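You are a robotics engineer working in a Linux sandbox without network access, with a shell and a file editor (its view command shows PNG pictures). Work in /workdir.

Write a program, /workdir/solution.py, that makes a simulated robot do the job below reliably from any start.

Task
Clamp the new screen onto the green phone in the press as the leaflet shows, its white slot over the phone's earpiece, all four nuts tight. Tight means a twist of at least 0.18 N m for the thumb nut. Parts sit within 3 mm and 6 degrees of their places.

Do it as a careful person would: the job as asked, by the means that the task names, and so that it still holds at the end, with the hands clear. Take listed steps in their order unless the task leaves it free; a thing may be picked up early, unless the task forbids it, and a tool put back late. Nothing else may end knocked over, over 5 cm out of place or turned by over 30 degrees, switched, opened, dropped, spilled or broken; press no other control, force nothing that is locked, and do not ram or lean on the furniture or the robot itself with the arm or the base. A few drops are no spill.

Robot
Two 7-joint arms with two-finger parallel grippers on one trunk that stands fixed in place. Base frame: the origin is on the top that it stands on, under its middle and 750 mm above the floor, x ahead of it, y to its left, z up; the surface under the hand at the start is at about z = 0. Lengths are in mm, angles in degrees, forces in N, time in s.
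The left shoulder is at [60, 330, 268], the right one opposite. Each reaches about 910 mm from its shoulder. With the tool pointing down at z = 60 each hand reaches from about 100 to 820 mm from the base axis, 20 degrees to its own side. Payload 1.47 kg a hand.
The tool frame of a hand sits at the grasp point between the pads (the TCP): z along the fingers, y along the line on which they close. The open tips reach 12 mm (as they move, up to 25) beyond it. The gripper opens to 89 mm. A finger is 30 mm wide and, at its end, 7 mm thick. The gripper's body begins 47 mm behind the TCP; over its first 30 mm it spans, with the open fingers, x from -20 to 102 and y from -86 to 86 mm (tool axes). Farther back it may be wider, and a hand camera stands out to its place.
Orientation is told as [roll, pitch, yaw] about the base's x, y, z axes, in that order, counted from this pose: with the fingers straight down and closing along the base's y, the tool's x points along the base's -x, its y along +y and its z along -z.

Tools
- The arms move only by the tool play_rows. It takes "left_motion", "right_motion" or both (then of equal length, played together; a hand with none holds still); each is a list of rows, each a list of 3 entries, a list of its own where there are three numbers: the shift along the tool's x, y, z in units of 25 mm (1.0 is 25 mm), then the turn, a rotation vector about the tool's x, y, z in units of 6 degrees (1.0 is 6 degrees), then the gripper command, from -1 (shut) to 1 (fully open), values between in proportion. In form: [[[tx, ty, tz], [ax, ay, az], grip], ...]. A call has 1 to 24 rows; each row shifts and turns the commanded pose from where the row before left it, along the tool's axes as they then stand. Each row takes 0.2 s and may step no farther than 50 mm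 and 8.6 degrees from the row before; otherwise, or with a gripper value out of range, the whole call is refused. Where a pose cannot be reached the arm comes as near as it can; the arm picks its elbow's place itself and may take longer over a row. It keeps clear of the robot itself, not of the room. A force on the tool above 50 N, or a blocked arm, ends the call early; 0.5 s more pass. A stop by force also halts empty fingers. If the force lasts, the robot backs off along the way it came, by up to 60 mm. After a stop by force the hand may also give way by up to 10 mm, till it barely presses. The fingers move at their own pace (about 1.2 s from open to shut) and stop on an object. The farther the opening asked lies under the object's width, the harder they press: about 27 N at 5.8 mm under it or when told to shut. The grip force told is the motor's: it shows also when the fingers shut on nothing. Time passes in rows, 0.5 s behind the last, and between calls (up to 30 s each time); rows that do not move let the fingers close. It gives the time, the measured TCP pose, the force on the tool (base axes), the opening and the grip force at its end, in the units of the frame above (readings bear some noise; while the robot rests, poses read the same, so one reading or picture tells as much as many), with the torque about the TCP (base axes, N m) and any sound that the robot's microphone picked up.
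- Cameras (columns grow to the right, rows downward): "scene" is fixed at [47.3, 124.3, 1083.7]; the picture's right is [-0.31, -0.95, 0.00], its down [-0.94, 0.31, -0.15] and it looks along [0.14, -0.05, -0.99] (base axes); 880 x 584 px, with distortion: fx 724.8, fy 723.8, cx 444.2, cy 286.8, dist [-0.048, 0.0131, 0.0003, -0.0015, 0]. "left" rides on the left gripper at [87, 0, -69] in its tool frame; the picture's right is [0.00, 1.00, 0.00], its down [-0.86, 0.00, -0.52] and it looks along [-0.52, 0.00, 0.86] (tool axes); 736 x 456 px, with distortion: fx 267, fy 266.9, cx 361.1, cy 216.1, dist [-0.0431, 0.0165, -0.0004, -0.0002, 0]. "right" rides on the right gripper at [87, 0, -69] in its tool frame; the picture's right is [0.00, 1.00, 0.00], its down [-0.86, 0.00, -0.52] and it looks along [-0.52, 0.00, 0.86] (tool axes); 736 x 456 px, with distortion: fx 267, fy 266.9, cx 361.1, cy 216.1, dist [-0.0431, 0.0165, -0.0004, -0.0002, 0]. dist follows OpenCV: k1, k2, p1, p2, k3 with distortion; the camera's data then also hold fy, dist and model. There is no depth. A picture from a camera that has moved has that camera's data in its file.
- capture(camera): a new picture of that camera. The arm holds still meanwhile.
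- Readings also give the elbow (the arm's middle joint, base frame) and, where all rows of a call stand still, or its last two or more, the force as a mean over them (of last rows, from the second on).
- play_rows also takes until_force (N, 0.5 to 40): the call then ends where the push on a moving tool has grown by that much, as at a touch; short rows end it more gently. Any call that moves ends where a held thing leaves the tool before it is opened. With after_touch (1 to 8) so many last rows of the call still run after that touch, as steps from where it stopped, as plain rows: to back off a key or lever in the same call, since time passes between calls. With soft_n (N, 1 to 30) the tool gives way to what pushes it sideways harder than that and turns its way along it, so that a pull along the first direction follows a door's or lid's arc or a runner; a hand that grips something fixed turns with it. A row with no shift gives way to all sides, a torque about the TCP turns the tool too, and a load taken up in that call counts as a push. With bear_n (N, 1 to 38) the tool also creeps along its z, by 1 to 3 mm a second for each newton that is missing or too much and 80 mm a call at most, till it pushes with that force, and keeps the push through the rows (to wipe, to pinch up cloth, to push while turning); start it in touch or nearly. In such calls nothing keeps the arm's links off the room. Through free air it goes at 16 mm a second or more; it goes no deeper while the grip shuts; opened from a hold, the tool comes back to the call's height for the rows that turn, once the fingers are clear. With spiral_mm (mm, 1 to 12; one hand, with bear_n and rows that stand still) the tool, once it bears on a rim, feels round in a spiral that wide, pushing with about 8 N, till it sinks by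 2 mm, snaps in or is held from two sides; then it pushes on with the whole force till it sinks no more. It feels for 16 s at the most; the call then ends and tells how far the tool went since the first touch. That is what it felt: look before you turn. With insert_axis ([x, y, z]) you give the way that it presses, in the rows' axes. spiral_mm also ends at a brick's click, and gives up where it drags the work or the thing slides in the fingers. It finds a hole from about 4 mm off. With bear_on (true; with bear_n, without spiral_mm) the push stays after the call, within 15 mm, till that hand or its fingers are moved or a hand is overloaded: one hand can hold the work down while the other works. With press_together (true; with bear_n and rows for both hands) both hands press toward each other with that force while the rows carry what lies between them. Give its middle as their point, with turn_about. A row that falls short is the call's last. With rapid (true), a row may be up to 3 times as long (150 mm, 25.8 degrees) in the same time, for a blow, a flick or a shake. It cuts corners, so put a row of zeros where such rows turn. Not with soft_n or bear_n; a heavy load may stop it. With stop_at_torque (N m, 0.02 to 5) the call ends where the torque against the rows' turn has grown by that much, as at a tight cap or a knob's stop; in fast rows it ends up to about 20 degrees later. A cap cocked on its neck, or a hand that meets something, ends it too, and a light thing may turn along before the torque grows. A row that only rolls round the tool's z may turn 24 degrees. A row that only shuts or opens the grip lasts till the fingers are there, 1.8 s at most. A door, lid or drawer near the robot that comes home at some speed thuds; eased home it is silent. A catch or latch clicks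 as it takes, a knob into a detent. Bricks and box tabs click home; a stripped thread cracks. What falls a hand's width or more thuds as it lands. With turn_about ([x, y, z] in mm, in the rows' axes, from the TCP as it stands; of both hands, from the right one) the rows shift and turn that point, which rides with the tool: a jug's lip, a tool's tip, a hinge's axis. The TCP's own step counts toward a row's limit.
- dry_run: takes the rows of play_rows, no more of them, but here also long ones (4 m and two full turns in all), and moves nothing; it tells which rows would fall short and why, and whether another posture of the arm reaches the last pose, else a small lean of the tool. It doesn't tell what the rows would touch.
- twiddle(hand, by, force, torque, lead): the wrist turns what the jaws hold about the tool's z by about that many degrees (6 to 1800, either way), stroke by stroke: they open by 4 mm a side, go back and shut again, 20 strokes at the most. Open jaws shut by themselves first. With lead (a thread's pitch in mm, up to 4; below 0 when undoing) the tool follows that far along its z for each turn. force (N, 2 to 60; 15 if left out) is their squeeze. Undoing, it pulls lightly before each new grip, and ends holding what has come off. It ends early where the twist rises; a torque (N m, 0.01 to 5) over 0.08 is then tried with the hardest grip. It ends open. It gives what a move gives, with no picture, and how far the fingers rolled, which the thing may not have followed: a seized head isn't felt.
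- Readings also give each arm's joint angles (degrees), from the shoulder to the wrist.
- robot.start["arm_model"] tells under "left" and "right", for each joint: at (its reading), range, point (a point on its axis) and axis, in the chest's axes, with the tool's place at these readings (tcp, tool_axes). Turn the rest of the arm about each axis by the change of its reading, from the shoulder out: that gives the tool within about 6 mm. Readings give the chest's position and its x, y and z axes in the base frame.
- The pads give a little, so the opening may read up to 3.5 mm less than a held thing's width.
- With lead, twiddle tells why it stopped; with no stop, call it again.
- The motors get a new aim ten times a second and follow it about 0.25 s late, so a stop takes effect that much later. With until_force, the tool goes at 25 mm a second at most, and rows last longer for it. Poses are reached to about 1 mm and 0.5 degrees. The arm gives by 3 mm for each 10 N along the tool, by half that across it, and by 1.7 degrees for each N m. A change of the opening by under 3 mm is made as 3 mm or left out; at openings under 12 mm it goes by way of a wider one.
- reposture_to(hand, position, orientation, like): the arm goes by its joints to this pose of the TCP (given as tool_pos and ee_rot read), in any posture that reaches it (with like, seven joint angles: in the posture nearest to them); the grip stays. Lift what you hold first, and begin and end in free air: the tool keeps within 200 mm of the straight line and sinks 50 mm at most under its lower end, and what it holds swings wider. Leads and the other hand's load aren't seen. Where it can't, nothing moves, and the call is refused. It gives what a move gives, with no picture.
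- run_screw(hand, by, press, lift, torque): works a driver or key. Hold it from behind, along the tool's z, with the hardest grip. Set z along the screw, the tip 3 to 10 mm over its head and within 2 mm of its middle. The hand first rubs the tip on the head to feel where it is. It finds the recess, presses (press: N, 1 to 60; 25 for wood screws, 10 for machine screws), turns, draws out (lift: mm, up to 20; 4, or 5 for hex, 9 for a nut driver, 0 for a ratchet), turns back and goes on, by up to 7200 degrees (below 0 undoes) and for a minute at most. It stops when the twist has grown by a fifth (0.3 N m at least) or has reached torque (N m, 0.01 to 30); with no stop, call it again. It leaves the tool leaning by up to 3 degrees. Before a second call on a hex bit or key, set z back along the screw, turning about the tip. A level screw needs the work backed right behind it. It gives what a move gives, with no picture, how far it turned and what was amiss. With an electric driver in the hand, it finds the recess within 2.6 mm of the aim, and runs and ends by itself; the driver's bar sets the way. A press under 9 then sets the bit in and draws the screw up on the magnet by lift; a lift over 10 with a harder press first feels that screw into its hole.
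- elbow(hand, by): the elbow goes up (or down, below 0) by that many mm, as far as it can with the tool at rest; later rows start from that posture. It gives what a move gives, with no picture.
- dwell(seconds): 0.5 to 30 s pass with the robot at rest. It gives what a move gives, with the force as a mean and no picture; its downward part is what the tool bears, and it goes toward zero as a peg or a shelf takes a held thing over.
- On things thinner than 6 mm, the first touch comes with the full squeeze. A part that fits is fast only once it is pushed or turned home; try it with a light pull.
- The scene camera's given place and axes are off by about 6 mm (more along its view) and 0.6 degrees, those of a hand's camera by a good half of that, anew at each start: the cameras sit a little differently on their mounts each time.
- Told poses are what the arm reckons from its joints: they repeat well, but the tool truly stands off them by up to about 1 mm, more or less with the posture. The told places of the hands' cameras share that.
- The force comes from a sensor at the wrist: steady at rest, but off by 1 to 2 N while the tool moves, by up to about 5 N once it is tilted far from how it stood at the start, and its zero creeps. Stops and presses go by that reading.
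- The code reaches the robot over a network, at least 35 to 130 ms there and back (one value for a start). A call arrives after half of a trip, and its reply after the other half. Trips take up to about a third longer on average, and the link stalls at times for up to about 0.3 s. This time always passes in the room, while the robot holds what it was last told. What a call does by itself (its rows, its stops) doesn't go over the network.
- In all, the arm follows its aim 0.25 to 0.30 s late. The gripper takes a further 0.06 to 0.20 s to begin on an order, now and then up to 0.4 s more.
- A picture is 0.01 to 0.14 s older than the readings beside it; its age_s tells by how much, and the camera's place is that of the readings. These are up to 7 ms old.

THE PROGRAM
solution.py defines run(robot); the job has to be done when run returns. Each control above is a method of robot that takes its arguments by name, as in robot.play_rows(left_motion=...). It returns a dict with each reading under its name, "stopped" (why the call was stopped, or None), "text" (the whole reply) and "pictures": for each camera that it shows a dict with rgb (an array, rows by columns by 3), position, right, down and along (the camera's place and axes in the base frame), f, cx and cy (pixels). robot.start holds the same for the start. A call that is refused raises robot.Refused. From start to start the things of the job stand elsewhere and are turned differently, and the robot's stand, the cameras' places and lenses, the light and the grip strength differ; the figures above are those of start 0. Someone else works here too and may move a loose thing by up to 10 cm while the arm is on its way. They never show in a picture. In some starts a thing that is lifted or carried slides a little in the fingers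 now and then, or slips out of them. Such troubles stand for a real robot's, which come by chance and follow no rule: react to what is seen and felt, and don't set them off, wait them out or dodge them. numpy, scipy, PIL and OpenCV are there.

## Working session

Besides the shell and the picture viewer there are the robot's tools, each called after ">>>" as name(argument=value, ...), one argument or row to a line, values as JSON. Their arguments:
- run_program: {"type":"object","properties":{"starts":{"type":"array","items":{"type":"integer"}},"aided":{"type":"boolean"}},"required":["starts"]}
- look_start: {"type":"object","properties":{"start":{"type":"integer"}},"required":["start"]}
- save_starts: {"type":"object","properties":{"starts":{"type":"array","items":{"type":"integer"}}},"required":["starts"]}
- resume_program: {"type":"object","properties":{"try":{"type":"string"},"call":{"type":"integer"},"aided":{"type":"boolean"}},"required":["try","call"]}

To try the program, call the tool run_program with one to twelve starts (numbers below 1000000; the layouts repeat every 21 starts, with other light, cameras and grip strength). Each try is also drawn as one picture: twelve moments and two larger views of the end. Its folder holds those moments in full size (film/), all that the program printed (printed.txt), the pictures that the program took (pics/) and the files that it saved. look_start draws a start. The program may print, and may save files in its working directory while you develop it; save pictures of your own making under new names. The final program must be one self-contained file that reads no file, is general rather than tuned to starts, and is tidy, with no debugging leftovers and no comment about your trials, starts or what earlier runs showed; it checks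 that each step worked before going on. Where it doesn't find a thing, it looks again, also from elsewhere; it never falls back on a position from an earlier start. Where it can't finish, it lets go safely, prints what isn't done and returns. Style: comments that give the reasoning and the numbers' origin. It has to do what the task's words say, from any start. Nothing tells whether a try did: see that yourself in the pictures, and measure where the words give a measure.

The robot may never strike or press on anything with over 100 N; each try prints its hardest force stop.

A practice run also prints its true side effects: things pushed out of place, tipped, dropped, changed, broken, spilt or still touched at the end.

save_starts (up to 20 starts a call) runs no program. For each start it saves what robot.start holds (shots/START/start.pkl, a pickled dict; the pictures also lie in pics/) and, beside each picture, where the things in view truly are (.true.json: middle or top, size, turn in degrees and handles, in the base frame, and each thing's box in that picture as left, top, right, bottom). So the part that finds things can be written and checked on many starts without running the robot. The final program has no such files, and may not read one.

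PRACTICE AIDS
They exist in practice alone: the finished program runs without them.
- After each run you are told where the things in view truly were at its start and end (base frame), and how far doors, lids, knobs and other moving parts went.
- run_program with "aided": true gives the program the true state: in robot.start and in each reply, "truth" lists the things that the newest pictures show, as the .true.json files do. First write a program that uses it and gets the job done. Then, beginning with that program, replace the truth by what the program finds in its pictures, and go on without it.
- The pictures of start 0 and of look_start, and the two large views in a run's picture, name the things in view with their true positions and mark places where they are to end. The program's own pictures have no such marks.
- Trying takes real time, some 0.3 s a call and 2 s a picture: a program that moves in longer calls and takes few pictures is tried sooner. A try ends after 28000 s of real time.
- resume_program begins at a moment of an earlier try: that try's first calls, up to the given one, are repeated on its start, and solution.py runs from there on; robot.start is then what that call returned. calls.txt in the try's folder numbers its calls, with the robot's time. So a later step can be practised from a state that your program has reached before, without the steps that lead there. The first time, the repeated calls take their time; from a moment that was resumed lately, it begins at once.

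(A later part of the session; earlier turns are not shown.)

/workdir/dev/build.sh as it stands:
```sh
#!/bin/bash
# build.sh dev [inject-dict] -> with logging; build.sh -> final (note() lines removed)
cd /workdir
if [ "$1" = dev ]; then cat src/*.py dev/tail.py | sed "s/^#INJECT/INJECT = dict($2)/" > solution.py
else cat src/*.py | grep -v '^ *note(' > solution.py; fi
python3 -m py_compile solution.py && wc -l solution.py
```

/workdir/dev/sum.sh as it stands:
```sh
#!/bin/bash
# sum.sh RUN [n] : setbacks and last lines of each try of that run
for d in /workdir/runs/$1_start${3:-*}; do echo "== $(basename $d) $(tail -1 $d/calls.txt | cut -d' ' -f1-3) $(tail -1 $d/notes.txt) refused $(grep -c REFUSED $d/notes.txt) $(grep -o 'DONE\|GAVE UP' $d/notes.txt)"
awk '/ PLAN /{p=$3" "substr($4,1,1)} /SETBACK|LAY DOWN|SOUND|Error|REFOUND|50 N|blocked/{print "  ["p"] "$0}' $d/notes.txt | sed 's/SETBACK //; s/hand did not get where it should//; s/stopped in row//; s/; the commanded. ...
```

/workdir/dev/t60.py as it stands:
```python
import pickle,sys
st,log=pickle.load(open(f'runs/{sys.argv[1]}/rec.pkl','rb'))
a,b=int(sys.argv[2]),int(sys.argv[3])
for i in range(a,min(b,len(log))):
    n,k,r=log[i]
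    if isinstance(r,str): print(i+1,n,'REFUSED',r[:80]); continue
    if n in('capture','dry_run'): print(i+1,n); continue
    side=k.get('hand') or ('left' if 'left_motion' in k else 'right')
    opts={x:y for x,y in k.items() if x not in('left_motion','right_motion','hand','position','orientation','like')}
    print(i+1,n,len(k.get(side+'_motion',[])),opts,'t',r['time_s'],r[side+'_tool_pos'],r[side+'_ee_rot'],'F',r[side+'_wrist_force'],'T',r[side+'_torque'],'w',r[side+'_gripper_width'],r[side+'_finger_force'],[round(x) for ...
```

>>> run_program(
  starts=[342,343,344,345,346,347,348,349,350,351,352],
)

```text
start 342: the program ran to its end; ended at 1567 s after 980 calls; force stops 0; side effects: none; picture: runs/060_start342/film.png
truly, at the start (base frame, mm): press base middle [318.0, 65.0, 32.0], turned 77.0 degrees; corner stop middle [181.0, -242.0, 10.0], turned -141.0 degrees; corner stop middle [112.0, -156.0, 10.0], turned 151.0 degrees; corner stop middle [100.0, -2.0, 10.0], turned 146.0 degrees; corner stop middle [190.0, 66.0, 10.0], turned 38.0 degrees; silicone pad middle [464.0, -100.0, 3.0], turned -91.0 degrees; screenless phone middle [273.0, 271.0, 4.0], turned -92.0 degrees; new screen middle [354.0, 280.0, 13.0], turned -90.0 degrees; press plate middle [415.0, 422.0, 5.0], turned -3.0 degrees; clamp bar middle [346.0, -86.0, 6.0], turned -95.0 degrees; clamp bar middle [327.0, -143.0, 6.0], turned -97.0 degrees; thick washer middle [242.0, -197.0, 12.0], turned -90.0 degrees; thick washer middle [292.0, -197.0, 12.0], turned -90.0 degrees; thick washer middle [342.0, -197.0, 12.0], turned -90.0 degrees; thick washer middle [392.0, -197.0, 12.0], turned -90.0 degrees; thumb nut middle [213.0, -107.0, 8.0], turned 81.0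 degrees
truly, at the end (base frame, mm): press base middle [317.0, 65.0, 32.0], turned 78.0 degrees; corner stop middle [271.0, 5.0, 24.0], turned 167.0 degrees; corner stop middle [334.0, -8.0, 24.0], turned -102.0 degrees; corner stop middle [362.0, 124.0, 24.0], turned -12.0 degrees; corner stop middle [299.0, 137.0, 24.0], turned 76.0 degrees; silicone pad middle [316.0, 64.0, 16.0], turned -101.0 degrees; screenless phone middle [316.0, 64.0, 23.0], turned -102.0 degrees; press plate middle [316.0, 63.0, 33.0], turned -102.0 degrees; clamp bar middle [309.0, 25.0, 44.0], turned -102.0 degrees; clamp bar middle [325.0, 103.0, 44.0], turned -102.0 degrees; thick washer middle [261.0, 35.0, 52.0], turned -71.0 degrees; thick washer middle [356.0, 15.0, 52.0], turned -73.0 degrees; thumb nut middle [261.0, 36.0, 62.0], turned -4.0 degrees; thumb nut middle [372.0, 94.0, 62.0], turned -67.0 degrees; thumb nut middle [355.0, 16.0, 62.0], turned 84.0 degrees; thumb nut middle [278.0, 114.0, 62.0], turned -92.0 degrees
The screen is clamped on the phone, and all four nuts are tight.

start 343: the program ran to its end; ended at 1552 s after 994 calls; force stops 0; side effects: none; picture: runs/060_start343/film.png
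truly, at the start (base frame, mm): press base middle [357.0, 399.0, 32.0], turned -91.0 degrees; corner stop middle [285.0, 196.0, 10.0], turned 84.0 degrees; corner stop middle [222.0, 364.0, 10.0], turned 11.0 degrees; corner stop middle [230.0, 453.0, 10.0], turned 69.0 degrees; corner stop middle [437.0, 175.0, 10.0], turned -150.0 degrees; silicone pad middle [557.0, 59.0, 3.0], turned -66.0 degrees; screenless phone middle [113.0, 584.0, 4.0], turned -168.0 degrees; new screen middle [354.0, 580.0, 13.0], turned -90.0 degrees; press plate middle [454.0, 583.0, 5.0], turned -94.0 degrees; clamp bar middle [474.0, 383.0, 6.0], turned -172.0 degrees; clamp bar middle [150.0, 337.0, 6.0], turned 170.0 degrees; thick washer middle [242.0, 103.0, 12.0], turned -90.0 degrees; thick washer middle [292.0, 103.0, 12.0], turned -90.0 degrees; thick washer middle [342.0, 103.0, 12.0], turned -90.0 degrees; thick washer middle [392.0, 103.0, 12.0], turned -90.0 degrees; thumb nut middle [65.0, 106.0, 8.0], turned -40.0 degrees
truly, at the end (base frame, mm): press base middle [357.0, 399.0, 32.0], turned -91.0 degrees; corner stop middle [388.0, 331.0, 24.0], turned -92.0 degrees; corner stop middle [391.0, 466.0, 24.0], turned 0.0 degrees; corner stop middle [326.0, 467.0, 24.0], turned 91.0 degrees; corner stop middle [323.0, 332.0, 24.0], turned 180.0 degrees; screenless phone middle [357.0, 399.0, 23.0], turned 88.0 degrees; new screen middle [357.0, 399.0, 27.0], turned 88.0 degrees; press plate middle [358.0, 398.0, 33.0], turned -92.0 degrees; clamp bar middle [358.0, 438.0, 44.0], turned -91.0 degrees; clamp bar middle [356.0, 358.0, 44.0], turned 89.0 degrees; thick washer middle [406.0, 437.0, 52.0], turned -34.0 degrees; thick washer middle [404.0, 357.0, 52.0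], turned -63.0 degrees; thumb nut middle [310.0, 440.0, 62.0], turned 1.0 degrees; thumb nut middle [405.0, 438.0, 62.0], turned -170.0 degrees; thumb nut middle [308.0, 360.0, 62.0], turned 79.0 degrees; thumb nut middle [404.0, 358.0, 62.0], turned -1.0 degrees
The screen is clamped on the phone, and all four nuts are tight.

start 344: the program ran to its end; ended at 1495 s after 894 calls; force stops 0; side effects: none; picture: runs/060_start344/film.png
truly, at the start (base frame, mm): press base middle [353.0, 287.0, 32.0], turned 96.0 degrees; corner stop middle [195.0, 55.0, 10.0], turned 76.0 degrees; corner stop middle [264.0, 126.0, 10.0], turned -166.0 degrees; corner stop middle [260.0, 463.0, 10.0], turned 73.0 degrees; silicone pad middle [456.0, 55.0, 3.0], turned -83.0 degrees; screenless phone middle [210.0, 584.0, 4.0], turned 55.0 degrees; new screen middle [354.0, 480.0, 13.0], turned -90.0 degrees; press plate middle [453.0, 505.0, 5.0], turned -64.0 degrees; clamp bar middle [125.0, 433.0, 6.0], turned -76.0 degrees; clamp bar middle [84.0, 213.0, 6.0], turned -108.0 degrees; thick washer middle [242.0, 3.0, 12.0], turned -90.0 degrees; thick washer middle [292.0, 3.0, 12.0], turned -90.0 degrees; thick washer middle [342.0, 3.0, 12.0], turned -90.0 degrees; thick washer middle [392.0, 3.0, 12.0], turned -90.0 degrees; thumb nut middle [333.0, -52.0, 8.0], turned 16.0 degrees; thumb nut middle [426.0, -72.0, 8.0], turned -95.0 degrees
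truly, at the end (base frame, mm): press base middle [352.0, 286.0, 32.0], turned 96.0 degrees; corner stop middle [391.0, 222.0, 24.0], turned -85.0 degrees; corner stop middle [326.0, 216.0, 24.0], turned -175.0 degrees; corner stop middle [377.0, 356.0, 24.0], turned 5.0 degrees; corner stop middle [313.0, 350.0, 24.0], turned 94.0 degrees; silicone pad middle [353.0, 286.0, 16.0], turned -84.0 degrees; screenless phone middle [351.0, 286.0, 23.0], turned -84.0 degrees; new screen middle [351.0, 286.0, 27.0], turned -84.0 degrees; press plate middle [351.0, 286.0, 33.0], turned -84.0 degrees; clamp bar middle [348.0, 325.0, 44.0], turned -84.0 degrees; clamp bar middle [357.0, 246.0, 44.0], turned -84.0 degrees; thick washer middle [308.0, 241.0, 52.0], turned -84.0 degrees; thick washer middle [403.0, 251.0, 52.0], turned -55.0 degrees; thumb nut middle [403.0, 251.0, 62.0], turned -46.0 degrees; thumb nut middle [395.0, 331.0, 62.0], turned -114.0 degrees; thumb nut middle [308.0, 242.0, 61.0], turned -173.0 degrees
The screen is clamped on the phone, and all four nuts are tight.

start 345: the program ran to its end; ended at 1596 s after 1003 calls; force stops 0; side effects: none; picture: runs/060_start345/film.png
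truly, at the start (base frame, mm): press base middle [344.0, 258.0, 32.0], turned -91.0 degrees; corner stop middle [196.0, 163.0, 10.0], turned -136.0 degrees; corner stop middle [450.0, 246.0, 10.0], turned -70.0 degrees; corner stop middle [159.0, 299.0, 10.0], turned -76.0 degrees; corner stop middle [230.0, 226.0, 10.0], turned 7.0 degrees; silicone pad middle [506.0, -65.0, 3.0], turned -131.0 degrees; screenless phone middle [189.0, 500.0, 4.0], turned 115.0 degrees; new screen middle [354.0, 480.0, 13.0], turned -90.0 degrees; press plate middle [515.0, 549.0, 5.0], turned 157.0 degrees; clamp bar middle [422.0, 130.0, 6.0], turned -87.0 degrees; clamp bar middle [325.0, 62.0, 6.0], turned -87.0 degrees; thick washer middle [245.0, 3.0, 12.0], turned -87.0 degrees; thick washer middle [292.0, 3.0, 12.0], turned -90.0 degrees; thick washer middle [342.0, 3.0, 12.0], turned -90.0 degrees; thick washer middle [392.0, 3.0, 12.0], turned -90.0 degrees; thumb nut middle [96.0, 41.0, 8.0], turned 138.0 degrees
truly, at the end (base frame, mm): press base middle [344.0, 257.0, 32.0], turned -91.0 degrees; corner stop middle [310.0, 190.0, 24.0], turned 177.0 degrees; corner stop middle [378.0, 324.0, 24.0], turned -1.0 degrees; corner stop middle [313.0, 325.0, 24.0], turned 89.0 degrees; corner stop middle [375.0, 189.0, 24.0], turned -92.0 degrees; silicone pad middle [345.0, 258.0, 16.0], turned -91.0 degrees; screenless phone middle [344.0, 257.0, 23.0], turned -91.0 degrees; press plate middle [345.0, 257.0, 33.0], turned 89.0 degrees; clamp bar middle [345.0, 297.0, 44.0], turned -91.0 degrees; clamp bar middle [343.0, 217.0, 44.0], turned -91.0 degrees; thick washer middle [295.0, 218.0, 52.0], turned -88.0 degrees; thick washer middle [391.0, 216.0, 52.0], turned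 -62.0 degrees; thumb nut middle [393.0, 296.0, 62.0], turned 138.0 degrees; thumb nut middle [297.0, 298.0, 62.0], turned -149.0 degrees; thumb nut middle [391.0, 216.0, 62.0], turned 65.0 degrees; thumb nut middle [295.0, 218.0, 62.0], turned -36.0 degrees
The screen is clamped on the phone, and all four nuts are tight.

start 346: the program ran to its end; ended at 1446 s after 895 calls; force stops 0; side effects: none; picture: runs/060_start346/film.png
truly, at the start (base frame, mm): press base middle [346.0, 318.0, 32.0], turned -103.0 degrees; corner stop middle [172.0, 260.0, 10.0], turned 0.0 degrees; corner stop middle [164.0, 445.0, 10.0], turned 129.0 degrees; corner stop middle [157.0, 317.0, 10.0], turned -115.0 degrees; corner stop middle [161.0, 522.0, 10.0], turned 100.0 degrees; silicone pad middle [497.0, 42.0, 3.0], turned -24.0 degrees; screenless phone middle [265.0, 551.0, 4.0], turned -84.0 degrees; new screen middle [353.0, 526.0, 13.0], turned -88.0 degrees; press plate middle [449.0, 516.0, 5.0], turned -90.0 degrees; clamp bar middle [342.0, 168.0, 6.0], turned -87.0 degrees; clamp bar middle [340.0, 111.0, 6.0], turned -87.0 degrees; thick washer middle [242.0, 53.0, 12.0], turned -90.0 degrees; thick washer middle [292.0, 53.0, 12.0], turned -90.0 degrees; thick washer middle [342.0, 53.0, 12.0], turned -90.0 degrees; thick washer middle [392.0, 53.0, 12.0], turned -90.0 degrees; thumb nut middle [307.0, -26.0, 8.0], turned 120.0 degrees
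truly, at the end (base frame, mm): press base middle [346.0, 318.0, 32.0], turned -103.0 degrees; corner stop middle [363.0, 245.0, 24.0], turned -104.0 degrees; corner stop middle [393.0, 377.0, 24.0], turned -14.0 degrees; corner stop middle [300.0, 259.0, 24.0], turned 166.0 degrees; corner stop middle [330.0, 391.0, 24.0], turned 78.0 degrees; silicone pad middle [347.0, 319.0, 16.0], turned 77.0 degrees; screenless phone middle [346.0, 318.0, 23.0], turned -103.0 degrees; press plate middle [346.0, 318.0, 33.0], turned -103.0 degrees; clamp bar middle [338.0, 279.0, 44.0], turned -103.0 degrees; clamp bar middle [356.0, 356.0, 44.0], turned -103.0 degrees; thick washer middle [308.0, 367.0, 51.0], turned -15.0 degrees; thick washer middle [291.0, 290.0, 52.0], turned -73.0 degrees; thick washer middle [402.0, 345.0, 52.0], turned -43.0 degrees; thick washer middle [384.0, 268.0, 52.0], turned -75.0 degrees; thumb nut middle [384.0, 268.0, 62.0], turned 113.0 degrees; thumb nut middle [291.0, 290.0, 61.0], turned 110.0 degrees
The screen is clamped on the phone, and all four nuts are tight.

start 347: the program ran to its end; ended at 1444 s after 864 calls; force stops 0; side effects: none; picture: runs/060_start347/film.png
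truly, at the start (base frame, mm): press base middle [321.0, 64.0, 32.0], turned 14.0 degrees; corner stop middle [248.0, -67.0, 10.0], turned -123.0 degrees; corner stop middle [136.0, -9.0, 10.0], turned 113.0 degrees; corner stop middle [161.0, -69.0, 10.0], turned -117.0 degrees; corner stop middle [136.0, 143.0, 10.0], turned 122.0 degrees; silicone pad middle [465.0, -142.0, 3.0], turned -93.0 degrees; screenless phone middle [187.0, 267.0, 4.0], turned -83.0 degrees; new screen middle [354.0, 280.0, 13.0], turned -90.0 degrees; press plate middle [458.0, 409.0, 5.0], turned -81.0 degrees; clamp bar middle [83.0, -153.0, 6.0], turned 105.0 degrees; clamp bar middle [344.0, -141.0, 6.0], turned -81.0 degrees; thick washer middle [242.0, -197.0, 12.0], turned -90.0 degrees; thick washer middle [292.0, -197.0, 12.0], turned -90.0 degrees; thick washer middle [342.0, -197.0, 12.0], turned -90.0 degrees; thick washer middle [392.0, -197.0, 12.0], turned -90.0 degrees; thumb nut middle [151.0, 60.0, 8.0], turned 49.0 degrees
truly, at the end (base frame, mm): press base middle [321.0, 64.0, 32.0], turned 14.0 degrees; corner stop middle [264.0, 16.0, 24.0], turned -166.0 degrees; corner stop middle [379.0, 111.0, 24.0], turned 15.0 degrees; corner stop middle [394.0, 48.0, 24.0], turned -76.0 degrees; corner stop middle [248.0, 79.0, 24.0], turned 105.0 degrees; silicone pad middle [321.0, 63.0, 16.0], turned -166.0 degrees; screenless phone middle [321.0, 63.0, 23.0], turned -166.0 degrees; new screen middle [321.0, 63.0, 27.0], turned -166.0 degrees; press plate middle [322.0, 63.0, 33.0], turned -166.0 degrees; clamp bar middle [282.0, 53.0, 44.0], turned -166.0 degrees; clamp bar middle [359.0, 74.0, 44.0], turned 14.0 degrees; thick washer middle [271.0, 100.0,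 52.0], turned -76.0 degrees; thick washer middle [371.0, 27.0, 52.0], turned -78.0 degrees; thumb nut middle [294.0, 8.0, 62.0], turned -13.0 degrees; thumb nut middle [371.0, 27.0, 62.0], turned 98.0 degrees; thumb nut middle [271.0, 101.0, 61.0], turned 86.0 degrees
The screen is clamped on the phone, and all four nuts are tight.

start 348: the program ran to its end; ended at 1761 s after 1003 calls; force stops 0; side effects: none; picture: runs/060_start348/film.png
truly, at the start (base frame, mm): press base middle [148.0, -111.0, 32.0], turned 175.0 degrees; corner stop middle [142.0, 21.0, 10.0], turned -75.0 degrees; corner stop middle [242.0, -351.0, 10.0], turned -24.0 degrees; corner stop middle [184.0, -262.0, 10.0], turned -96.0 degrees; corner stop middle [202.0, 6.0, 10.0], turned -114.0 degrees; silicone pad middle [464.0, -210.0, 3.0], turned -93.0 degrees; screenless phone middle [198.0, 213.0, 4.0], turned -85.0 degrees; new screen middle [354.0, 180.0, 13.0], turned -90.0 degrees; press plate middle [452.0, 125.0, 5.0], turned -76.0 degrees; clamp bar middle [351.0, -162.0, 6.0], turned -91.0 degrees; clamp bar middle [424.0, -96.0, 6.0], turned -106.0 degrees; thick washer middle [242.0, -297.0, 12.0], turned -90.0 degrees; thick washer middle [292.0, -297.0, 12.0], turned -90.0 degrees; thick washer middle [342.0, -297.0, 12.0], turned -90.0 degrees; thick washer middle [392.0, -297.0, 12.0], turned -90.0 degrees; thumb nut middle [389.0, -410.0, 8.0], turned 159.0 degrees
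truly, at the end (base frame, mm): press base middle [148.0, -110.0, 32.0], turned 174.0 degrees; corner stop middle [212.0, -149.0, 24.0], turned -96.0 degrees; corner stop middle [84.0, -72.0, 24.0], turned 83.0 degrees; corner stop middle [78.0, -136.0, 24.0], turned 173.0 degrees; corner stop middle [218.0, -85.0, 24.0], turned -5.0 degrees; screenless phone middle [148.0, -111.0, 23.0], turned -5.0 degrees; press plate middle [148.0, -111.0, 33.0], turned 174.0 degrees; clamp bar middle [188.0, -115.0, 44.0], turned 175.0 degrees; clamp bar middle [109.0, -107.0, 44.0], turned 174.0 degrees; thick washer middle [103.0, -155.0, 52.0], turned -96.0 degrees; thick washer middle [183.0, -161.0, 52.0], turned -95.0 degrees; thick washer middle [113.0, -59.0, 52.0], turned -95.0 degrees; thumb nut middle [103.0, -154.0, 62.0], turned 89.0 degrees; thumb nut middle [113.0, -59.0, 62.0], turned -38.0 degrees; thumb nut middle [192.0, -66.0, 62.0], turned -87.0 degrees; thumb nut middle [183.0, -162.0, 62.0], turned 95.0 degrees
The screen is clamped on the phone, and all four nuts are tight.

start 349: the program ran to its end; ended at 2000 s after 1182 calls; force stops 0; side effects: none; picture: runs/060_start349/film.png
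truly, at the start (base frame, mm): press base middle [321.0, 293.0, 32.0], turned -81.0 degrees; corner stop middle [258.0, -74.0, 10.0], turned 63.0 degrees; corner stop middle [228.0, 445.0, 10.0], turned -2.0 degrees; corner stop middle [457.0, 413.0, 10.0], turned -111.0 degrees; corner stop middle [184.0, 135.0, 10.0], turned -12.0 degrees; silicone pad middle [465.0, 175.0, 3.0], turned -102.0 degrees; screenless phone middle [184.0, 583.0, 4.0], turned 22.0 degrees; new screen middle [354.0, 480.0, 13.0], turned -90.0 degrees; press plate middle [494.0, 604.0, 5.0], turned 80.0 degrees; clamp bar middle [153.0, 230.0, 6.0], turned -82.0 degrees; clamp bar middle [310.0, 96.0, 6.0], turned -67.0 degrees; thick washer middle [242.0, 3.0, 12.0], turned -90.0 degrees; thick washer middle [292.0, 3.0, 12.0], turned -90.0 degrees; thick washer middle [342.0, 3.0, 12.0], turned -90.0 degrees; thick washer middle [392.0, 3.0, 12.0], turned -90.0 degrees; thumb nut middle [50.0, 147.0, 8.0], turned -83.0 degrees
truly, at the end (base frame, mm): press base middle [321.0, 293.0, 32.0], turned -81.0 degrees; corner stop middle [300.0, 222.0, 24.0], turned -171.0 degrees; corner stop middle [279.0, 355.0, 24.0], turned 99.0 degrees; corner stop middle [343.0, 365.0, 24.0], turned 11.0 degrees; corner stop middle [364.0, 232.0, 24.0], turned -80.0 degrees; silicone pad middle [321.0, 294.0, 16.0], turned -82.0 degrees; screenless phone middle [321.0, 293.0, 23.0], turned -82.0 degrees; new screen middle [321.0, 293.0, 27.0], turned -82.0 degrees; press plate middle [322.0, 293.0, 33.0], turned 99.0 degrees; clamp bar middle [315.0, 332.0, 44.0], turned -81.0 degrees; clamp bar middle [328.0, 254.0, 44.0], turned -81.0 degrees; thick washer middle [280.0, 246.0, 52.0], turned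 -80.0 degrees; thick washer middle [268.0, 325.0, 52.0], turned -83.0 degrees; thick washer middle [374.0, 261.0, 52.0], turned -80.0 degrees; thick washer middle [363.0, 340.0, 52.0], turned -47.0 degrees; thumb nut middle [268.0, 326.0, 62.0], turned 161.0 degrees
The screen is clamped on the phone, and all four nuts are tight.

start 350: the program ran to its end; ended at 1732 s after 1052 calls; force stops 0; side effects: none; picture: runs/060_start350/film.png
truly, at the start (base frame, mm): press base middle [394.0, 256.0, 32.0], turned 79.0 degrees; corner stop middle [224.0, 370.0, 10.0], turned -130.0 degrees; corner stop middle [241.0, 288.0, 10.0], turned -66.0 degrees; corner stop middle [191.0, 541.0, 10.0], turned -92.0 degrees; corner stop middle [122.0, 237.0, 10.0], turned -99.0 degrees; silicone pad middle [464.0, 52.0, 3.0], turned 74.0 degrees; screenless phone middle [282.0, 486.0, 4.0], turned 72.0 degrees; new screen middle [354.0, 480.0, 13.0], turned -90.0 degrees; press plate middle [379.0, 640.0, 5.0], turned -173.0 degrees; clamp bar middle [224.0, 192.0, 6.0], turned 128.0 degrees; clamp bar middle [99.0, -125.0, 6.0], turned 155.0 degrees; thick washer middle [242.0, 3.0, 12.0], turned -90.0 degrees; thick washer middle [292.0, 3.0, 12.0], turned -90.0 degrees; thick washer middle [354.0, 3.0, 12.0], turned -89.0 degrees; thick washer middle [392.0, 3.0, 12.0], turned -90.0 degrees; thumb nut middle [564.0, -68.0, 8.0], turned -118.0 degrees
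truly, at the end (base frame, mm): press base middle [381.0, 288.0, 32.0], turned 73.0 degrees; corner stop middle [431.0, 343.0, 24.0], turned -15.0 degrees; corner stop middle [392.0, 214.0, 24.0], turned -106.0 degrees; corner stop middle [330.0, 232.0, 24.0], turned 163.0 degrees; corner stop middle [369.0, 362.0, 24.0], turned 74.0 degrees; silicone pad middle [380.0, 289.0, 16.0], turned 73.0 degrees; screenless phone middle [381.0, 287.0, 23.0], turned -107.0 degrees; press plate middle [381.0, 287.0, 33.0], turned 74.0 degrees; clamp bar middle [369.0, 250.0, 44.0], turned 74.0 degrees; clamp bar middle [392.0, 325.0, 44.0], turned -107.0 degrees; thick washer middle [323.0, 263.0, 52.0], turned -50.0 degrees; thick washer middle [415.0, 236.0, 52.0], turned -50.0 degrees; thumb nut middle [438.0, 313.0, 62.0], turned -145.0 degrees; thumb nut middle [346.0, 340.0, 62.0], turned 132.0 degrees; thumb nut middle [323.0, 263.0, 62.0], turned -142.0 degrees; thumb nut middle [415.0, 236.0, 62.0], turned 57.0 degrees
The screen is clamped on the phone, and all four nuts are tight.

start 351: the program ran to its end; ended at 1514 s after 940 calls; force stops 0; side effects: none; picture: runs/060_start351/film.png
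truly, at the start (base frame, mm): press base middle [375.0, 291.0, 32.0], turned -146.0 degrees; corner stop middle [394.0, -89.0, 10.0], turned -162.0 degrees; corner stop middle [190.0, 364.0, 10.0], turned 165.0 degrees; corner stop middle [75.0, 164.0, 10.0], turned -177.0 degrees; corner stop middle [203.0, 100.0, 10.0], turned -93.0 degrees; silicone pad middle [467.0, 70.0, 3.0], turned -90.0 degrees; screenless phone middle [195.0, 534.0, 4.0], turned 134.0 degrees; new screen middle [354.0, 480.0, 13.0], turned -90.0 degrees; press plate middle [444.0, 514.0, 5.0], turned -101.0 degrees; clamp bar middle [178.0, 217.0, 6.0], turned 50.0 degrees; clamp bar middle [220.0, -104.0, 6.0], turned -92.0 degrees; thick washer middle [242.0, 3.0, 12.0], turned -90.0 degrees; thick washer middle [292.0, 3.0, 12.0], turned -90.0 degrees; thick washer middle [342.0, 3.0, 12.0], turned -90.0 degrees; thick washer middle [392.0, 3.0, 12.0], turned -90.0 degrees; thumb nut middle [329.0, -92.0, 8.0], turned 29.0 degrees
truly, at the end (base frame, mm): press base middle [373.0, 292.0, 32.0], turned -145.0 degrees; corner stop middle [409.0, 358.0, 24.0], turned 36.0 degrees; corner stop middle [299.0, 280.0, 24.0], turned 125.0 degrees; corner stop middle [446.0, 305.0, 24.0], turned -55.0 degrees; corner stop middle [336.0, 227.0, 24.0], turned -145.0 degrees; silicone pad middle [371.0, 293.0, 16.0], turned -145.0 degrees; screenless phone middle [372.0, 292.0, 23.0], turned 35.0 degrees; press plate middle [372.0, 291.0, 33.0], turned -145.0 degrees; clamp bar middle [339.0, 269.0, 44.0], turned 35.0 degrees; clamp bar middle [404.0, 315.0, 44.0], turned 35.0 degrees; thick washer middle [312.0, 308.0, 51.0], turned -85.0 degrees; thick washer middle [367.0, 230.0, 52.0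], turned -85.0 degrees; thick washer middle [432.0, 276.0, 52.0], turned -55.0 degrees; thumb nut middle [378.0, 354.0, 61.0], turned -21.0 degrees; thumb nut middle [312.0, 309.0, 61.0], turned 160.0 degrees; thumb nut middle [433.0, 276.0, 62.0], turned 118.0 degrees
The screen is clamped on the phone, and all four nuts are tight.

start 352: the program ran to its end; ended at 1650 s after 1026 calls; force stops 0; side effects: none; picture: runs/060_start352/film.png
truly, at the start (base frame, mm): press base middle [397.0, 264.0, 32.0], turned -100.0 degrees; corner stop middle [101.0, 85.0, 10.0], turned 142.0 degrees; corner stop middle [325.0, -70.0, 10.0], turned -10.0 degrees; corner stop middle [281.0, 311.0, 10.0], turned 113.0 degrees; silicone pad middle [467.0, 70.0, 3.0], turned -90.0 degrees; screenless phone middle [155.0, 507.0, 4.0], turned -172.0 degrees; new screen middle [354.0, 480.0, 13.0], turned -90.0 degrees; press plate middle [490.0, 574.0, 5.0], turned 44.0 degrees; clamp bar middle [287.0, 109.0, 6.0], turned -86.0 degrees; clamp bar middle [293.0, 54.0, 6.0], turned 96.0 degrees; thick washer middle [242.0, 3.0, 12.0], turned -90.0 degrees; thick washer middle [302.0, 4.0, 12.0], turned -89.0 degrees; thick washer middle [342.0, 3.0, 12.0], turned -90.0 degrees; thick washer middle [392.0, 3.0, 12.0], turned -90.0 degrees; thumb nut middle [545.0, -42.0, 8.0], turned -28.0 degrees; thumb nut middle [169.0, 190.0, 8.0], turned 122.0 degrees
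truly, at the end (base frame, mm): press base middle [397.0, 264.0, 32.0], turned -100.0 degrees; corner stop middle [441.0, 325.0, 24.0], turned -9.0 degrees; corner stop middle [418.0, 192.0, 24.0], turned -100.0 degrees; corner stop middle [354.0, 203.0, 24.0], turned 170.0 degrees; corner stop middle [377.0, 336.0, 24.0], turned 80.0 degrees; silicone pad middle [398.0, 264.0, 16.0], turned -100.0 degrees; screenless phone middle [398.0, 263.0, 23.0], turned -100.0 degrees; press plate middle [397.0, 264.0, 33.0], turned 80.0 degrees; clamp bar middle [391.0, 224.0, 44.0], turned -99.0 degrees; clamp bar middle [405.0, 303.0, 44.0], turned 80.0 degrees; thick washer middle [343.0, 232.0, 52.0], turned -68.0 degrees; thick washer middle [438.0, 216.0, 52.0], turned -70.0 degrees; thumb nut middle [438.0, 216.0, 62.0], turned -62.0 degrees; thumb nut middle [357.0, 312.0, 62.0], turned 80.0 degrees; thumb nut middle [343.0, 233.0, 62.0], turned -83.0 degrees; thumb nut middle [451.0, 295.0, 62.0], turned 73.0 degrees
The screen is clamped on the phone, and all four nuts are tight.
```

```bash
cd /workdir; mkdir -p bak/060; cp src/*.py bak/060/; dev/sum.sh 060 25 | grep -v " NUT "; grep -n "PRESS\|PUSH" runs/060*/notes.txt | head; awk '$2=="press"{gsub(/[\[\]]/,""); if ($3>1.5||$3<-1.5||$4>1.5||$4<-1.5||$7<0.4) print}' runs/060_start350/notes.txt
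```

```text
== 060_start342 980 1567.4 s cpu 59 refused 0 DONE
  [nut l] 496 the nut is not where it was
  [nut l] 507 REFOUND nut [230 -306 0.00] 0.00 None 0.84 []
== 060_start343 994 1551.6 s cpu 52 refused 0 DONE
== 060_start344 894 1494.6 s cpu 52 refused 0 DONE
  [bar l] 235 the bar is not where it was
  [bar l] 244 REFOUND bar [134 493 0.00] 0.00 None 0.88 []
== 060_start345 1003 1596.1 s cpu 56 refused 0 DONE
  [nut l] 644 the left  ( 11 : the held thing left the tool; the co
  [nut l] 651 REFOUND nut [305 73 0.00] 0.00 None 0.77 []
== 060_start346 892 1446.5 s cpu 52 refused 3 DONE
  [stop r] 52 there is no free way for the right hand
== 060_start347 864 1444.1 s cpu 48 refused 0 DONE
== 060_start348 999 1761.4 s cpu 149 refused 4 DONE
  [stop l] 105 there is no free way for the left hand
== 060_start349 1179 1999.6 s cpu 90 refused 3 DONE
  [stop r] 68 the stop is not where it was
  [stop r] 75 REFOUND stop [195 -66 0.00] 0.00 None 0.86 []
  [bar r] 286 there is no free way for the right hand
== 060_start350 1052 1731.6 s cpu 77 refused 0 DONE
  [stop l] 117 the left  ( 3 : the held thing left the tool; the com
  [stop l] 124 REFOUND stop [368 245 25] 90 None 0.80 []
  [stop l] 136 the fingers did not get hold of the stop
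  [stop l] 144 REFOUND stop [362 248 25] 90 None 0.78 []
  [stop l] 171 REFOUND stop [347 288 25] 90 None 0.76 []
  [stop r] 184 the fingers did not get hold of the stop
  [stop r] 192 REFOUND stop [344 291 25] 90 None 0.73 []
  [stop r] 206 REFOUND stop [309 310 24] 90 None 0.71 []
  [stop r] 273 REFOUND stop [301 162 0.00] 0.00 None 0.72 []
  [plate l] 393 the left  ( 8 : the held thing left the tool; the com
  [plate l] 400 REFOUND plate [422 576 0.00] 0.00 None 0.93 []
== 060_start351 940 1513.5 s cpu 54 refused 0 DONE
  [phone l] 212 the phone is not where it was
  [phone l] 219 REFOUND phone [198 483 0.00] 0.00 None 0.87 []
== 060_start352 1023 1650.3 s cpu 83 refused 3 DONE
  [stop r] 123 there is no free way for the right hand
  [screen l] 226 the left  ( 5 : the held thing left the tool; the com
  [screen l] 233 REFOUND screen [394 442 7.7] 13.6 None 0.87 []
  [screen l] 233 no hand can take the screen
  [screen l] 239 REFOUND screen [394 442 7.8] 13.8 None 0.85 []
  [screen l] 254 REFOUND screen [428 441 0.00] 0.00 None 0.96 []
  [screen l] 268 the left  ( 5 : the held thing left the tool; the com
  [screen l] 275 REFOUND screen [425 409 8.5] 6.6 None 0.78 []
  [plate l] 340 LAY DOWN None
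  [plate l] 343 the plate does not go into its place
  [plate l] 350 REFOUND plate [398 264 28] 0.00 0 0.85 []
  [washer l] 402 the left  ( 5 : the held thing left the tool; the com
  [washer l] 409 REFOUND washer [417 44 9.6] 93 None 0.77 []
  [washer l] 487 REFOUND washer [410 121 0.00] 0.00 None 0.84 []
runs/060_start350/notes.txt:66:165 PRESS [380 288 0.00] 0.72
```

```bash
cd /workdir; sed -n 44,135p runs/060_start350/notes.txt | grep -v "SNAP\|held \[" | cut -c1-180; python3 dev/t60.py 060_start350 144 158 | cut -c1-210
```

```text
110 grip 0.00 [0.50 -0.30 -0.70]
111 follow [-0.09 0.19 0.18] 0.61 0
114 press [-1.1 -0.02 -0.18] -0.39 0.76
115 STOP play_rows 3 (left hand): the held thing left the tool; the commanded pose is now the measured one
117 SETBACK the left hand did not get where it should (stopped in row 3 (left hand): the held thing left the tool; the com
124 sightings [0.80 368 245 25 90] [0.04 369 338 12.5 0.00] [0.03 447 323 12.9 0.00]
124 REFOUND stop [368 245 25] 90 None 0.80 []
124 PLAN stop left [368 245 25] None 9.8 36 46 [9.7 19.2 -2.5 125 9.9 71 46]
129 follow [0.26 0.12 -0.00] 0.80 4.5
132 follow [-0.26 -0.11 0.00] 0.67 0
134 grip -8.3 [0.50 0.00 -0.70]
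136 SETBACK the fingers did not get hold of the stop
144 sightings [0.78 362 248 25 90] [0.08 369 338 13.0 0.00] [0.07 449 322 34 -0.00]
144 REFOUND stop [362 248 25] 90 None 0.78 []
148 DRAG stop [366 261 47] [-58 100 0.00] 0.00 0.38 []
150 dragged [308 359 34] [0.50 0.00 -0.80] [] []
165 PRESS [380 288 0.00] 0.72
165 sightings [0.48 356 306 35 -87] [0.06 364 371 13.6 0.00] [0.06 441 349 15.5 0.00]
171 sightings [0.76 347 288 25 90] [0.07 363 372 12.0 0.00] [0.06 441 349 15.6 0.00]
171 REFOUND stop [347 288 25] 90 None 0.76 []
171 PLAN stop right [347 288 25] None 6.5 21 62 [49 52 15.5 75 11.1 49 8.8]
177 follow [0.54 0.24 0.00] 0.83 3.9
180 follow [-0.15 -0.07 0.00] 0.63 0
182 grip -7.9 [0.00 -0.60 0.40]
184 SETBACK the fingers did not get hold of the stop
192 sightings [0.73 344 291 25 90] [0.07 363 373 12.4 0.00] [0.07 441 348 33 -0.00]
192 REFOUND stop [344 291 25] 90 None 0.73 []
196 DRAG stop [348 304 47] [-69 40 0.00] 0.00 0.68 []
197 dragged [279 343 41] [0.10 -0.40 0.30] [] []
206 sightings [0.71 309 310 24 90] [0.09 441 348 15.1 0.00] [0.05 364 371 32 -0.00]
206 REFOUND stop [309 310 24] 90 None 0.71 []
206 PLAN stop right [129 229 0.00] None 4.0 30 30 [69 39 3.8 99 35 53 58]
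210 follow [0.38 -0.13 0.81] 0.99 3.4
213 follow [0.22 -0.48 0.11] 0.92 0
215 grip 0.00 [0.20 -0.50 1.1]
217 down [-0.45 0.09 -0.16] [-0.30 -0.70 3.2] False
220 follow [-0.65 0.09 0.05] 0.96 4.1
220 PLAN stop left [294 166 0.00] 0 2.0 0.00 0.00 [33 -9.5 1.9 168 0.86 22 -86]
229 follow [0.32 0.40 -0.12] 0.85 0.62
232 follow [0.16 -0.07 -0.16] 0.91 0
234 grip 0.00 [0.40 0.10 -0.30]
235 follow [-0.19 -0.01 -0.32] 0.70 0
238 press [-0.32 -0.35 0.14] -0.42 0.73
240 press [-0.31 -0.13 0.08] -0.31 0.66
242 down [-0.17 -0.13 10.3] [0.50 -0.10 -0.40] True
243 STOP play_rows 2 (left hand): it sank and bears again, or is held from two sides; the commanded pose is now the measured one
243 spiral [0.12 0.13 -0.35] stopped in row 2 (left hand): it sank and bears again, or is held from two sides; the commanded pose is now th
244 down [0.23 -0.06 -0.34] [-0.20 -0.30 2.2] False
247 press [0.08 0.17 -0.00] -0.23 0.78
247 placed [-0.08 0.21 -0.09 0.46 0.22 0.49] 0.94
247 PLAN stop right [309 310 24] None 8.2 0.00 62 [68 60 0.30 57 -0.28 64 -3.8]
254 follow [0.25 0.00 -0.00] 0.78 4.0
257 follow [-0.46 0.00 0.00] 0.82 0
259 grip 0.00 [0.00 -0.40 2.5]
261 down [0.17 -1.3 -0.25] [-0.10 -1.3 2.9] False
273 sightings [0.72 301 162 0.00 0.00] [0.10 442 348 15.1 0.00]
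273 REFOUND stop [301 162 0.00] 0.00 None 0.72 []
273 PLAN stop left [301 162 0.00] 3 3.0 0.00 0.00 [35 -7.7 -1.5 165 -0.52 23 -30]
281 follow [0.04 0.54 -0.11] 0.91 2.8
284 follow [0.19 0.01 0.18] 0.89 0
286 grip 0.00 [0.60 0.00 -0.20]
287 follow [0.17 -0.11 -0.25] 0.79 0
290 press [-0.38 0.42 -0.06] -0.52 0.80
292 press [-0.16 -0.03 0.01] -0.23 0.72
294 down [0.28 -0.61 10.5] [0.00 -0.10 -0.30] True
295 STOP play_rows 2 (left hand): it sank and bears again, or is held from two sides; the commanded pose is now the measured one
295 spiral [0.28 -0.76 -0.50] stopped in row 2 (left hand): it sank and bears again, or is held from two sides; the commanded pose is now th
296 down [0.35 -0.71 -0.50] [-0.80 -2.6 3.1] False
299 press [0.09 -0.18 -0.07] -0.45 0.81
299 placed [0.15 0.03 -0.05 0.09 -0.13 0.15] 0.91
299 PLAN pad left [465 53 0.00] 0 0.62 0.00 0.00 [36 23 -1.4 124 1.0 33 -72]
303 follow [0.18 0.38 -0.31] 0.79 0.00
145 play_rows 1 {} t 234.2 [366.9, 244.6, 149.9] [0.1, -0.1, -90.1] F [0.4, 0.2, -0.7] T [-0.01, 0.06, -0.01] w 6.4 0.0 [15, -24, 0, 154, 0, 50, 105] 
146 reposture_to 0 {} t 235.3 [365.5, 260.3, 111.2] [-0.1, -0.1, -73.8] F [0.2, 0.0, -0.8] T [0.01, 0.04, -0.01] w 6.4 0.1 [11, -20, 2, 158, 1, 42, 118] 
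147 play_rows 15 {'until_force': 2} t 239.2 [366.0, 260.3, 71.7] [-0.2, -0.1, -73.8] F [0.2, -0.1, -0.4] T [0.03, 0.04, 0.0] w 6.4 0.1 [11, -12, 2, 160, 1, 33, 118] stopped in row 15 (left hand): the force on t
148 play_rows 4 {'bear_n': 5} t 240.6 [366.5, 260.2, 71.6] [-0.2, -0.2, -73.8] F [-1.4, -1.4, 4.9] T [-0.04, 0.18, -0.01] w 6.8 1.0 [11, -12, 2, 160, 1, 33, 118] 
149 play_rows 24 {'bear_n': 5} t 246.0 [343.3, 304.8, 74.2] [0.8, -1.0, -74.2] F [6.9, -15.8, 5.1] T [-0.2, -0.08, -0.21] w 6.8 1.3 [7, -20, -2, 166, 0, 33, 111] 
150 play_rows 23 {'bear_n': 5} t 251.2 [307.9, 358.8, 33.9] [-0.2, -0.2, -73.5] F [0.5, 0.0, -0.8] T [0.02, 0.08, -0.01] w 6.4 0.0 [0, -17, -8, 173, -5, 24, 103] 
151 play_rows 2 {} t 252.2 [307.5, 359.0, 73.8] [-0.1, -0.2, -73.5] F [1.0, 0.1, -1.0] T [-0.01, 0.15, -0.01] w 6.4 0.0 [-1, -28, -7, 172, -5, 36, 103] 
152 play_rows 1 {} t 254.9 [307.7, 359.0, 73.5] [-0.2, -0.2, -73.5] F [1.0, 0.1, -1.0] T [-0.01, 0.15, -0.02] w 88.8 0.0 [-1, -28, -7, 172, -5, 36, 103] 
153 play_rows 1 {} t 255.7 [307.4, 358.6, 109.9] [0.0, -0.3, -73.5] F [1.0, 0.0, -0.6] T [0.02, 0.13, 0.0] w 88.8 0.0 [-1, -36, -6, 169, -5, 47, 103] 
154 reposture_to 0 {} t 260.3 [303.9, 347.7, 150.2] [-0.2, 0.0, 90.3] F [0.7, -0.1, -0.9] T [0.02, 0.1, -0.01] w 88.8 0.0 [-6, -43, 1, 166, 1, 57, -95] 
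155 capture
156 reposture_to 0 {} t 263.6 [305.5, 348.0, 149.8] [0.0, 0.1, -150.1] F [0.5, 0.0, -0.6] T [0.01, 0.08, -0.01] w 88.8 0.1 [-6, -42, 2, 166, 1, 57, 24] 
157 capture
158 reposture_to 0 {} t 266.7 [304.9, 348.1, 150.4] [0.3, 0.0, -29.9] F [0.5, -0.1, -0.9] T [0.02, 0.08, -0.01] w 88.8 0.0 [-7, -43, 4, 166, 3, 57, 144] 
```

```bash
cd /workdir; grep -n "" runs/060_start352/notes.txt | sed -n '/:30[0-9] /,/:35[1-9] /p' | cut -c1-170 | head -40; sed -n '/^409 /,/^49[0-9] /p' runs/060_start352/notes.txt | grep "PLAN\|SETBACK\|REFOUND\|placed" | cut -c1-150
```

```text
158:301 grip -0.30 [-1.0 -1.5 9.3]
159:302 follow [0.13 -0.17 -0.01] 0.51 0
160:304 held [-0.25 0.35 0.48 0.10 -0.15 -0.01] 0.90
161:304 press [-1.3 0.09 -0.12] 0.67 0.79
162:306 held [-0.44 0.24 0.57 0.15 -0.08 0.13] 0.66
163:306 press [1.1 0.15 0.00] 0.64 0.68
164:308 down [0.74 -0.10 4.5] [-0.40 -0.80 -0.20] False
165:311 press [0.98 -0.27 0.02] -0.01 0.85
166:311 placed [-0.86 0.42 0.81 -0.22 -1.7 -0.22] 0.89
167:311 SNAP 308
168:317 touch -1.3
169:318 rubbed -0.55
170:319 rubbed -0.55
171:321 press [0.29 0.00 -0.00] -0.26 0.82
172:321 settled [-0.65 0.49 0.97 0.01 0.31 0.16] 0.96 4.2
173:321 SNAP 318
174:321 PLAN plate left [492 574 0.00] 0 0.91 0.00 0.00 [-29 24 -0.01 123 0.02 33 14.5]
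175:325 follow [-1.5 0.50 -0.10] 0.83 0.00
176:328 follow [-0.03 -0.09 0.03] 0.82 0
177:330 grip 0.20 [0.00 -0.80 0.40]
178:331 follow [-0.28 -0.12 0.02] 0.89 0
179:333 held [-0.07 0.91 -1.7 2.2 1.3 -0.72] 0.53
180:333 press [-0.12 0.05 0.07] 0.16 0.89
181:335 held [1.1 0.64 -1.7 2.4 -2.0 0.90] 0.41
182:335 press [0.09 -0.06 -0.12] 0.06 0.83
183:337 down [0.10 -0.33 5.7] [-0.50 -1.0 -0.70] True
184:338 down [0.12 -0.19 5.4] [-1.6 -0.60 1.4] True
185:339 down [-0.01 -0.62 5.0] [-5.7 0.10 14.0] False
186:340 LAY DOWN None
187:343 SETBACK the plate does not go into its place
188:343 SNAP 340
189:350 sightings [0.85 398 264 28 0.00] [0.85 398 264 28 0.00] [0.76 398 264 28 0.00]
190:350 REFOUND plate [398 264 28] 0.00 0 0.85 []
191:350 SNAP 347
192:350 PLAN bar left [288 109 0.00] 1 0.51 0.00 0.00 [42 -2.3 2.0 160 0.22 22 48]
193:354 follow [-1.0 -0.21 -0.06] 0.70 0.00
409 REFOUND washer [417 44 9.6] 93 None 0.77 []
409 PLAN washer left [343 3.3 10.0] 2 0.51 0.00 0.00 [50 13.5 -0.45 137 0.23 30 49]
428 placed [0.36 -0.33 -0.55 0.18 -0.05 -0.04] 0.75
428 PLAN washer left [302 4.0 10.0] 1 0.65 0.00 0.00 [53 9.9 0.01 142 0.01 28 -127]
447 placed [-0.25 0.28 -0.40 0.02 -0.17 -0.03] 0.71
447 PLAN washer left [243 3.4 10.0] 3 0.74 0.00 0.00 [61 5.2 0.01 149 0.01 26 -119]
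466 placed [0.59 -0.67 0.02 0.07 -0.03 -0.03] 0.75
466 PLAN washer left [417 44 9.6] None 4.2 43 40 [24 32 -4.6 113 44 67 -152]
487 REFOUND washer [410 121 0.00] 0.00 None 0.84 []
487 PLAN washer left [410 121 0.00] 0 0.55 0.00 0.00 [31 11.5 -0.07 142 0.05 27 -67]
```

```bash
cd /workdir; dev/build.sh dev "stop=0.25,pad=0.3,phone=0.3,screen=0.3,plate=0.3,bar=0.3,washer=0.2,nut=0.2"
```

```text
2749 solution.py
```

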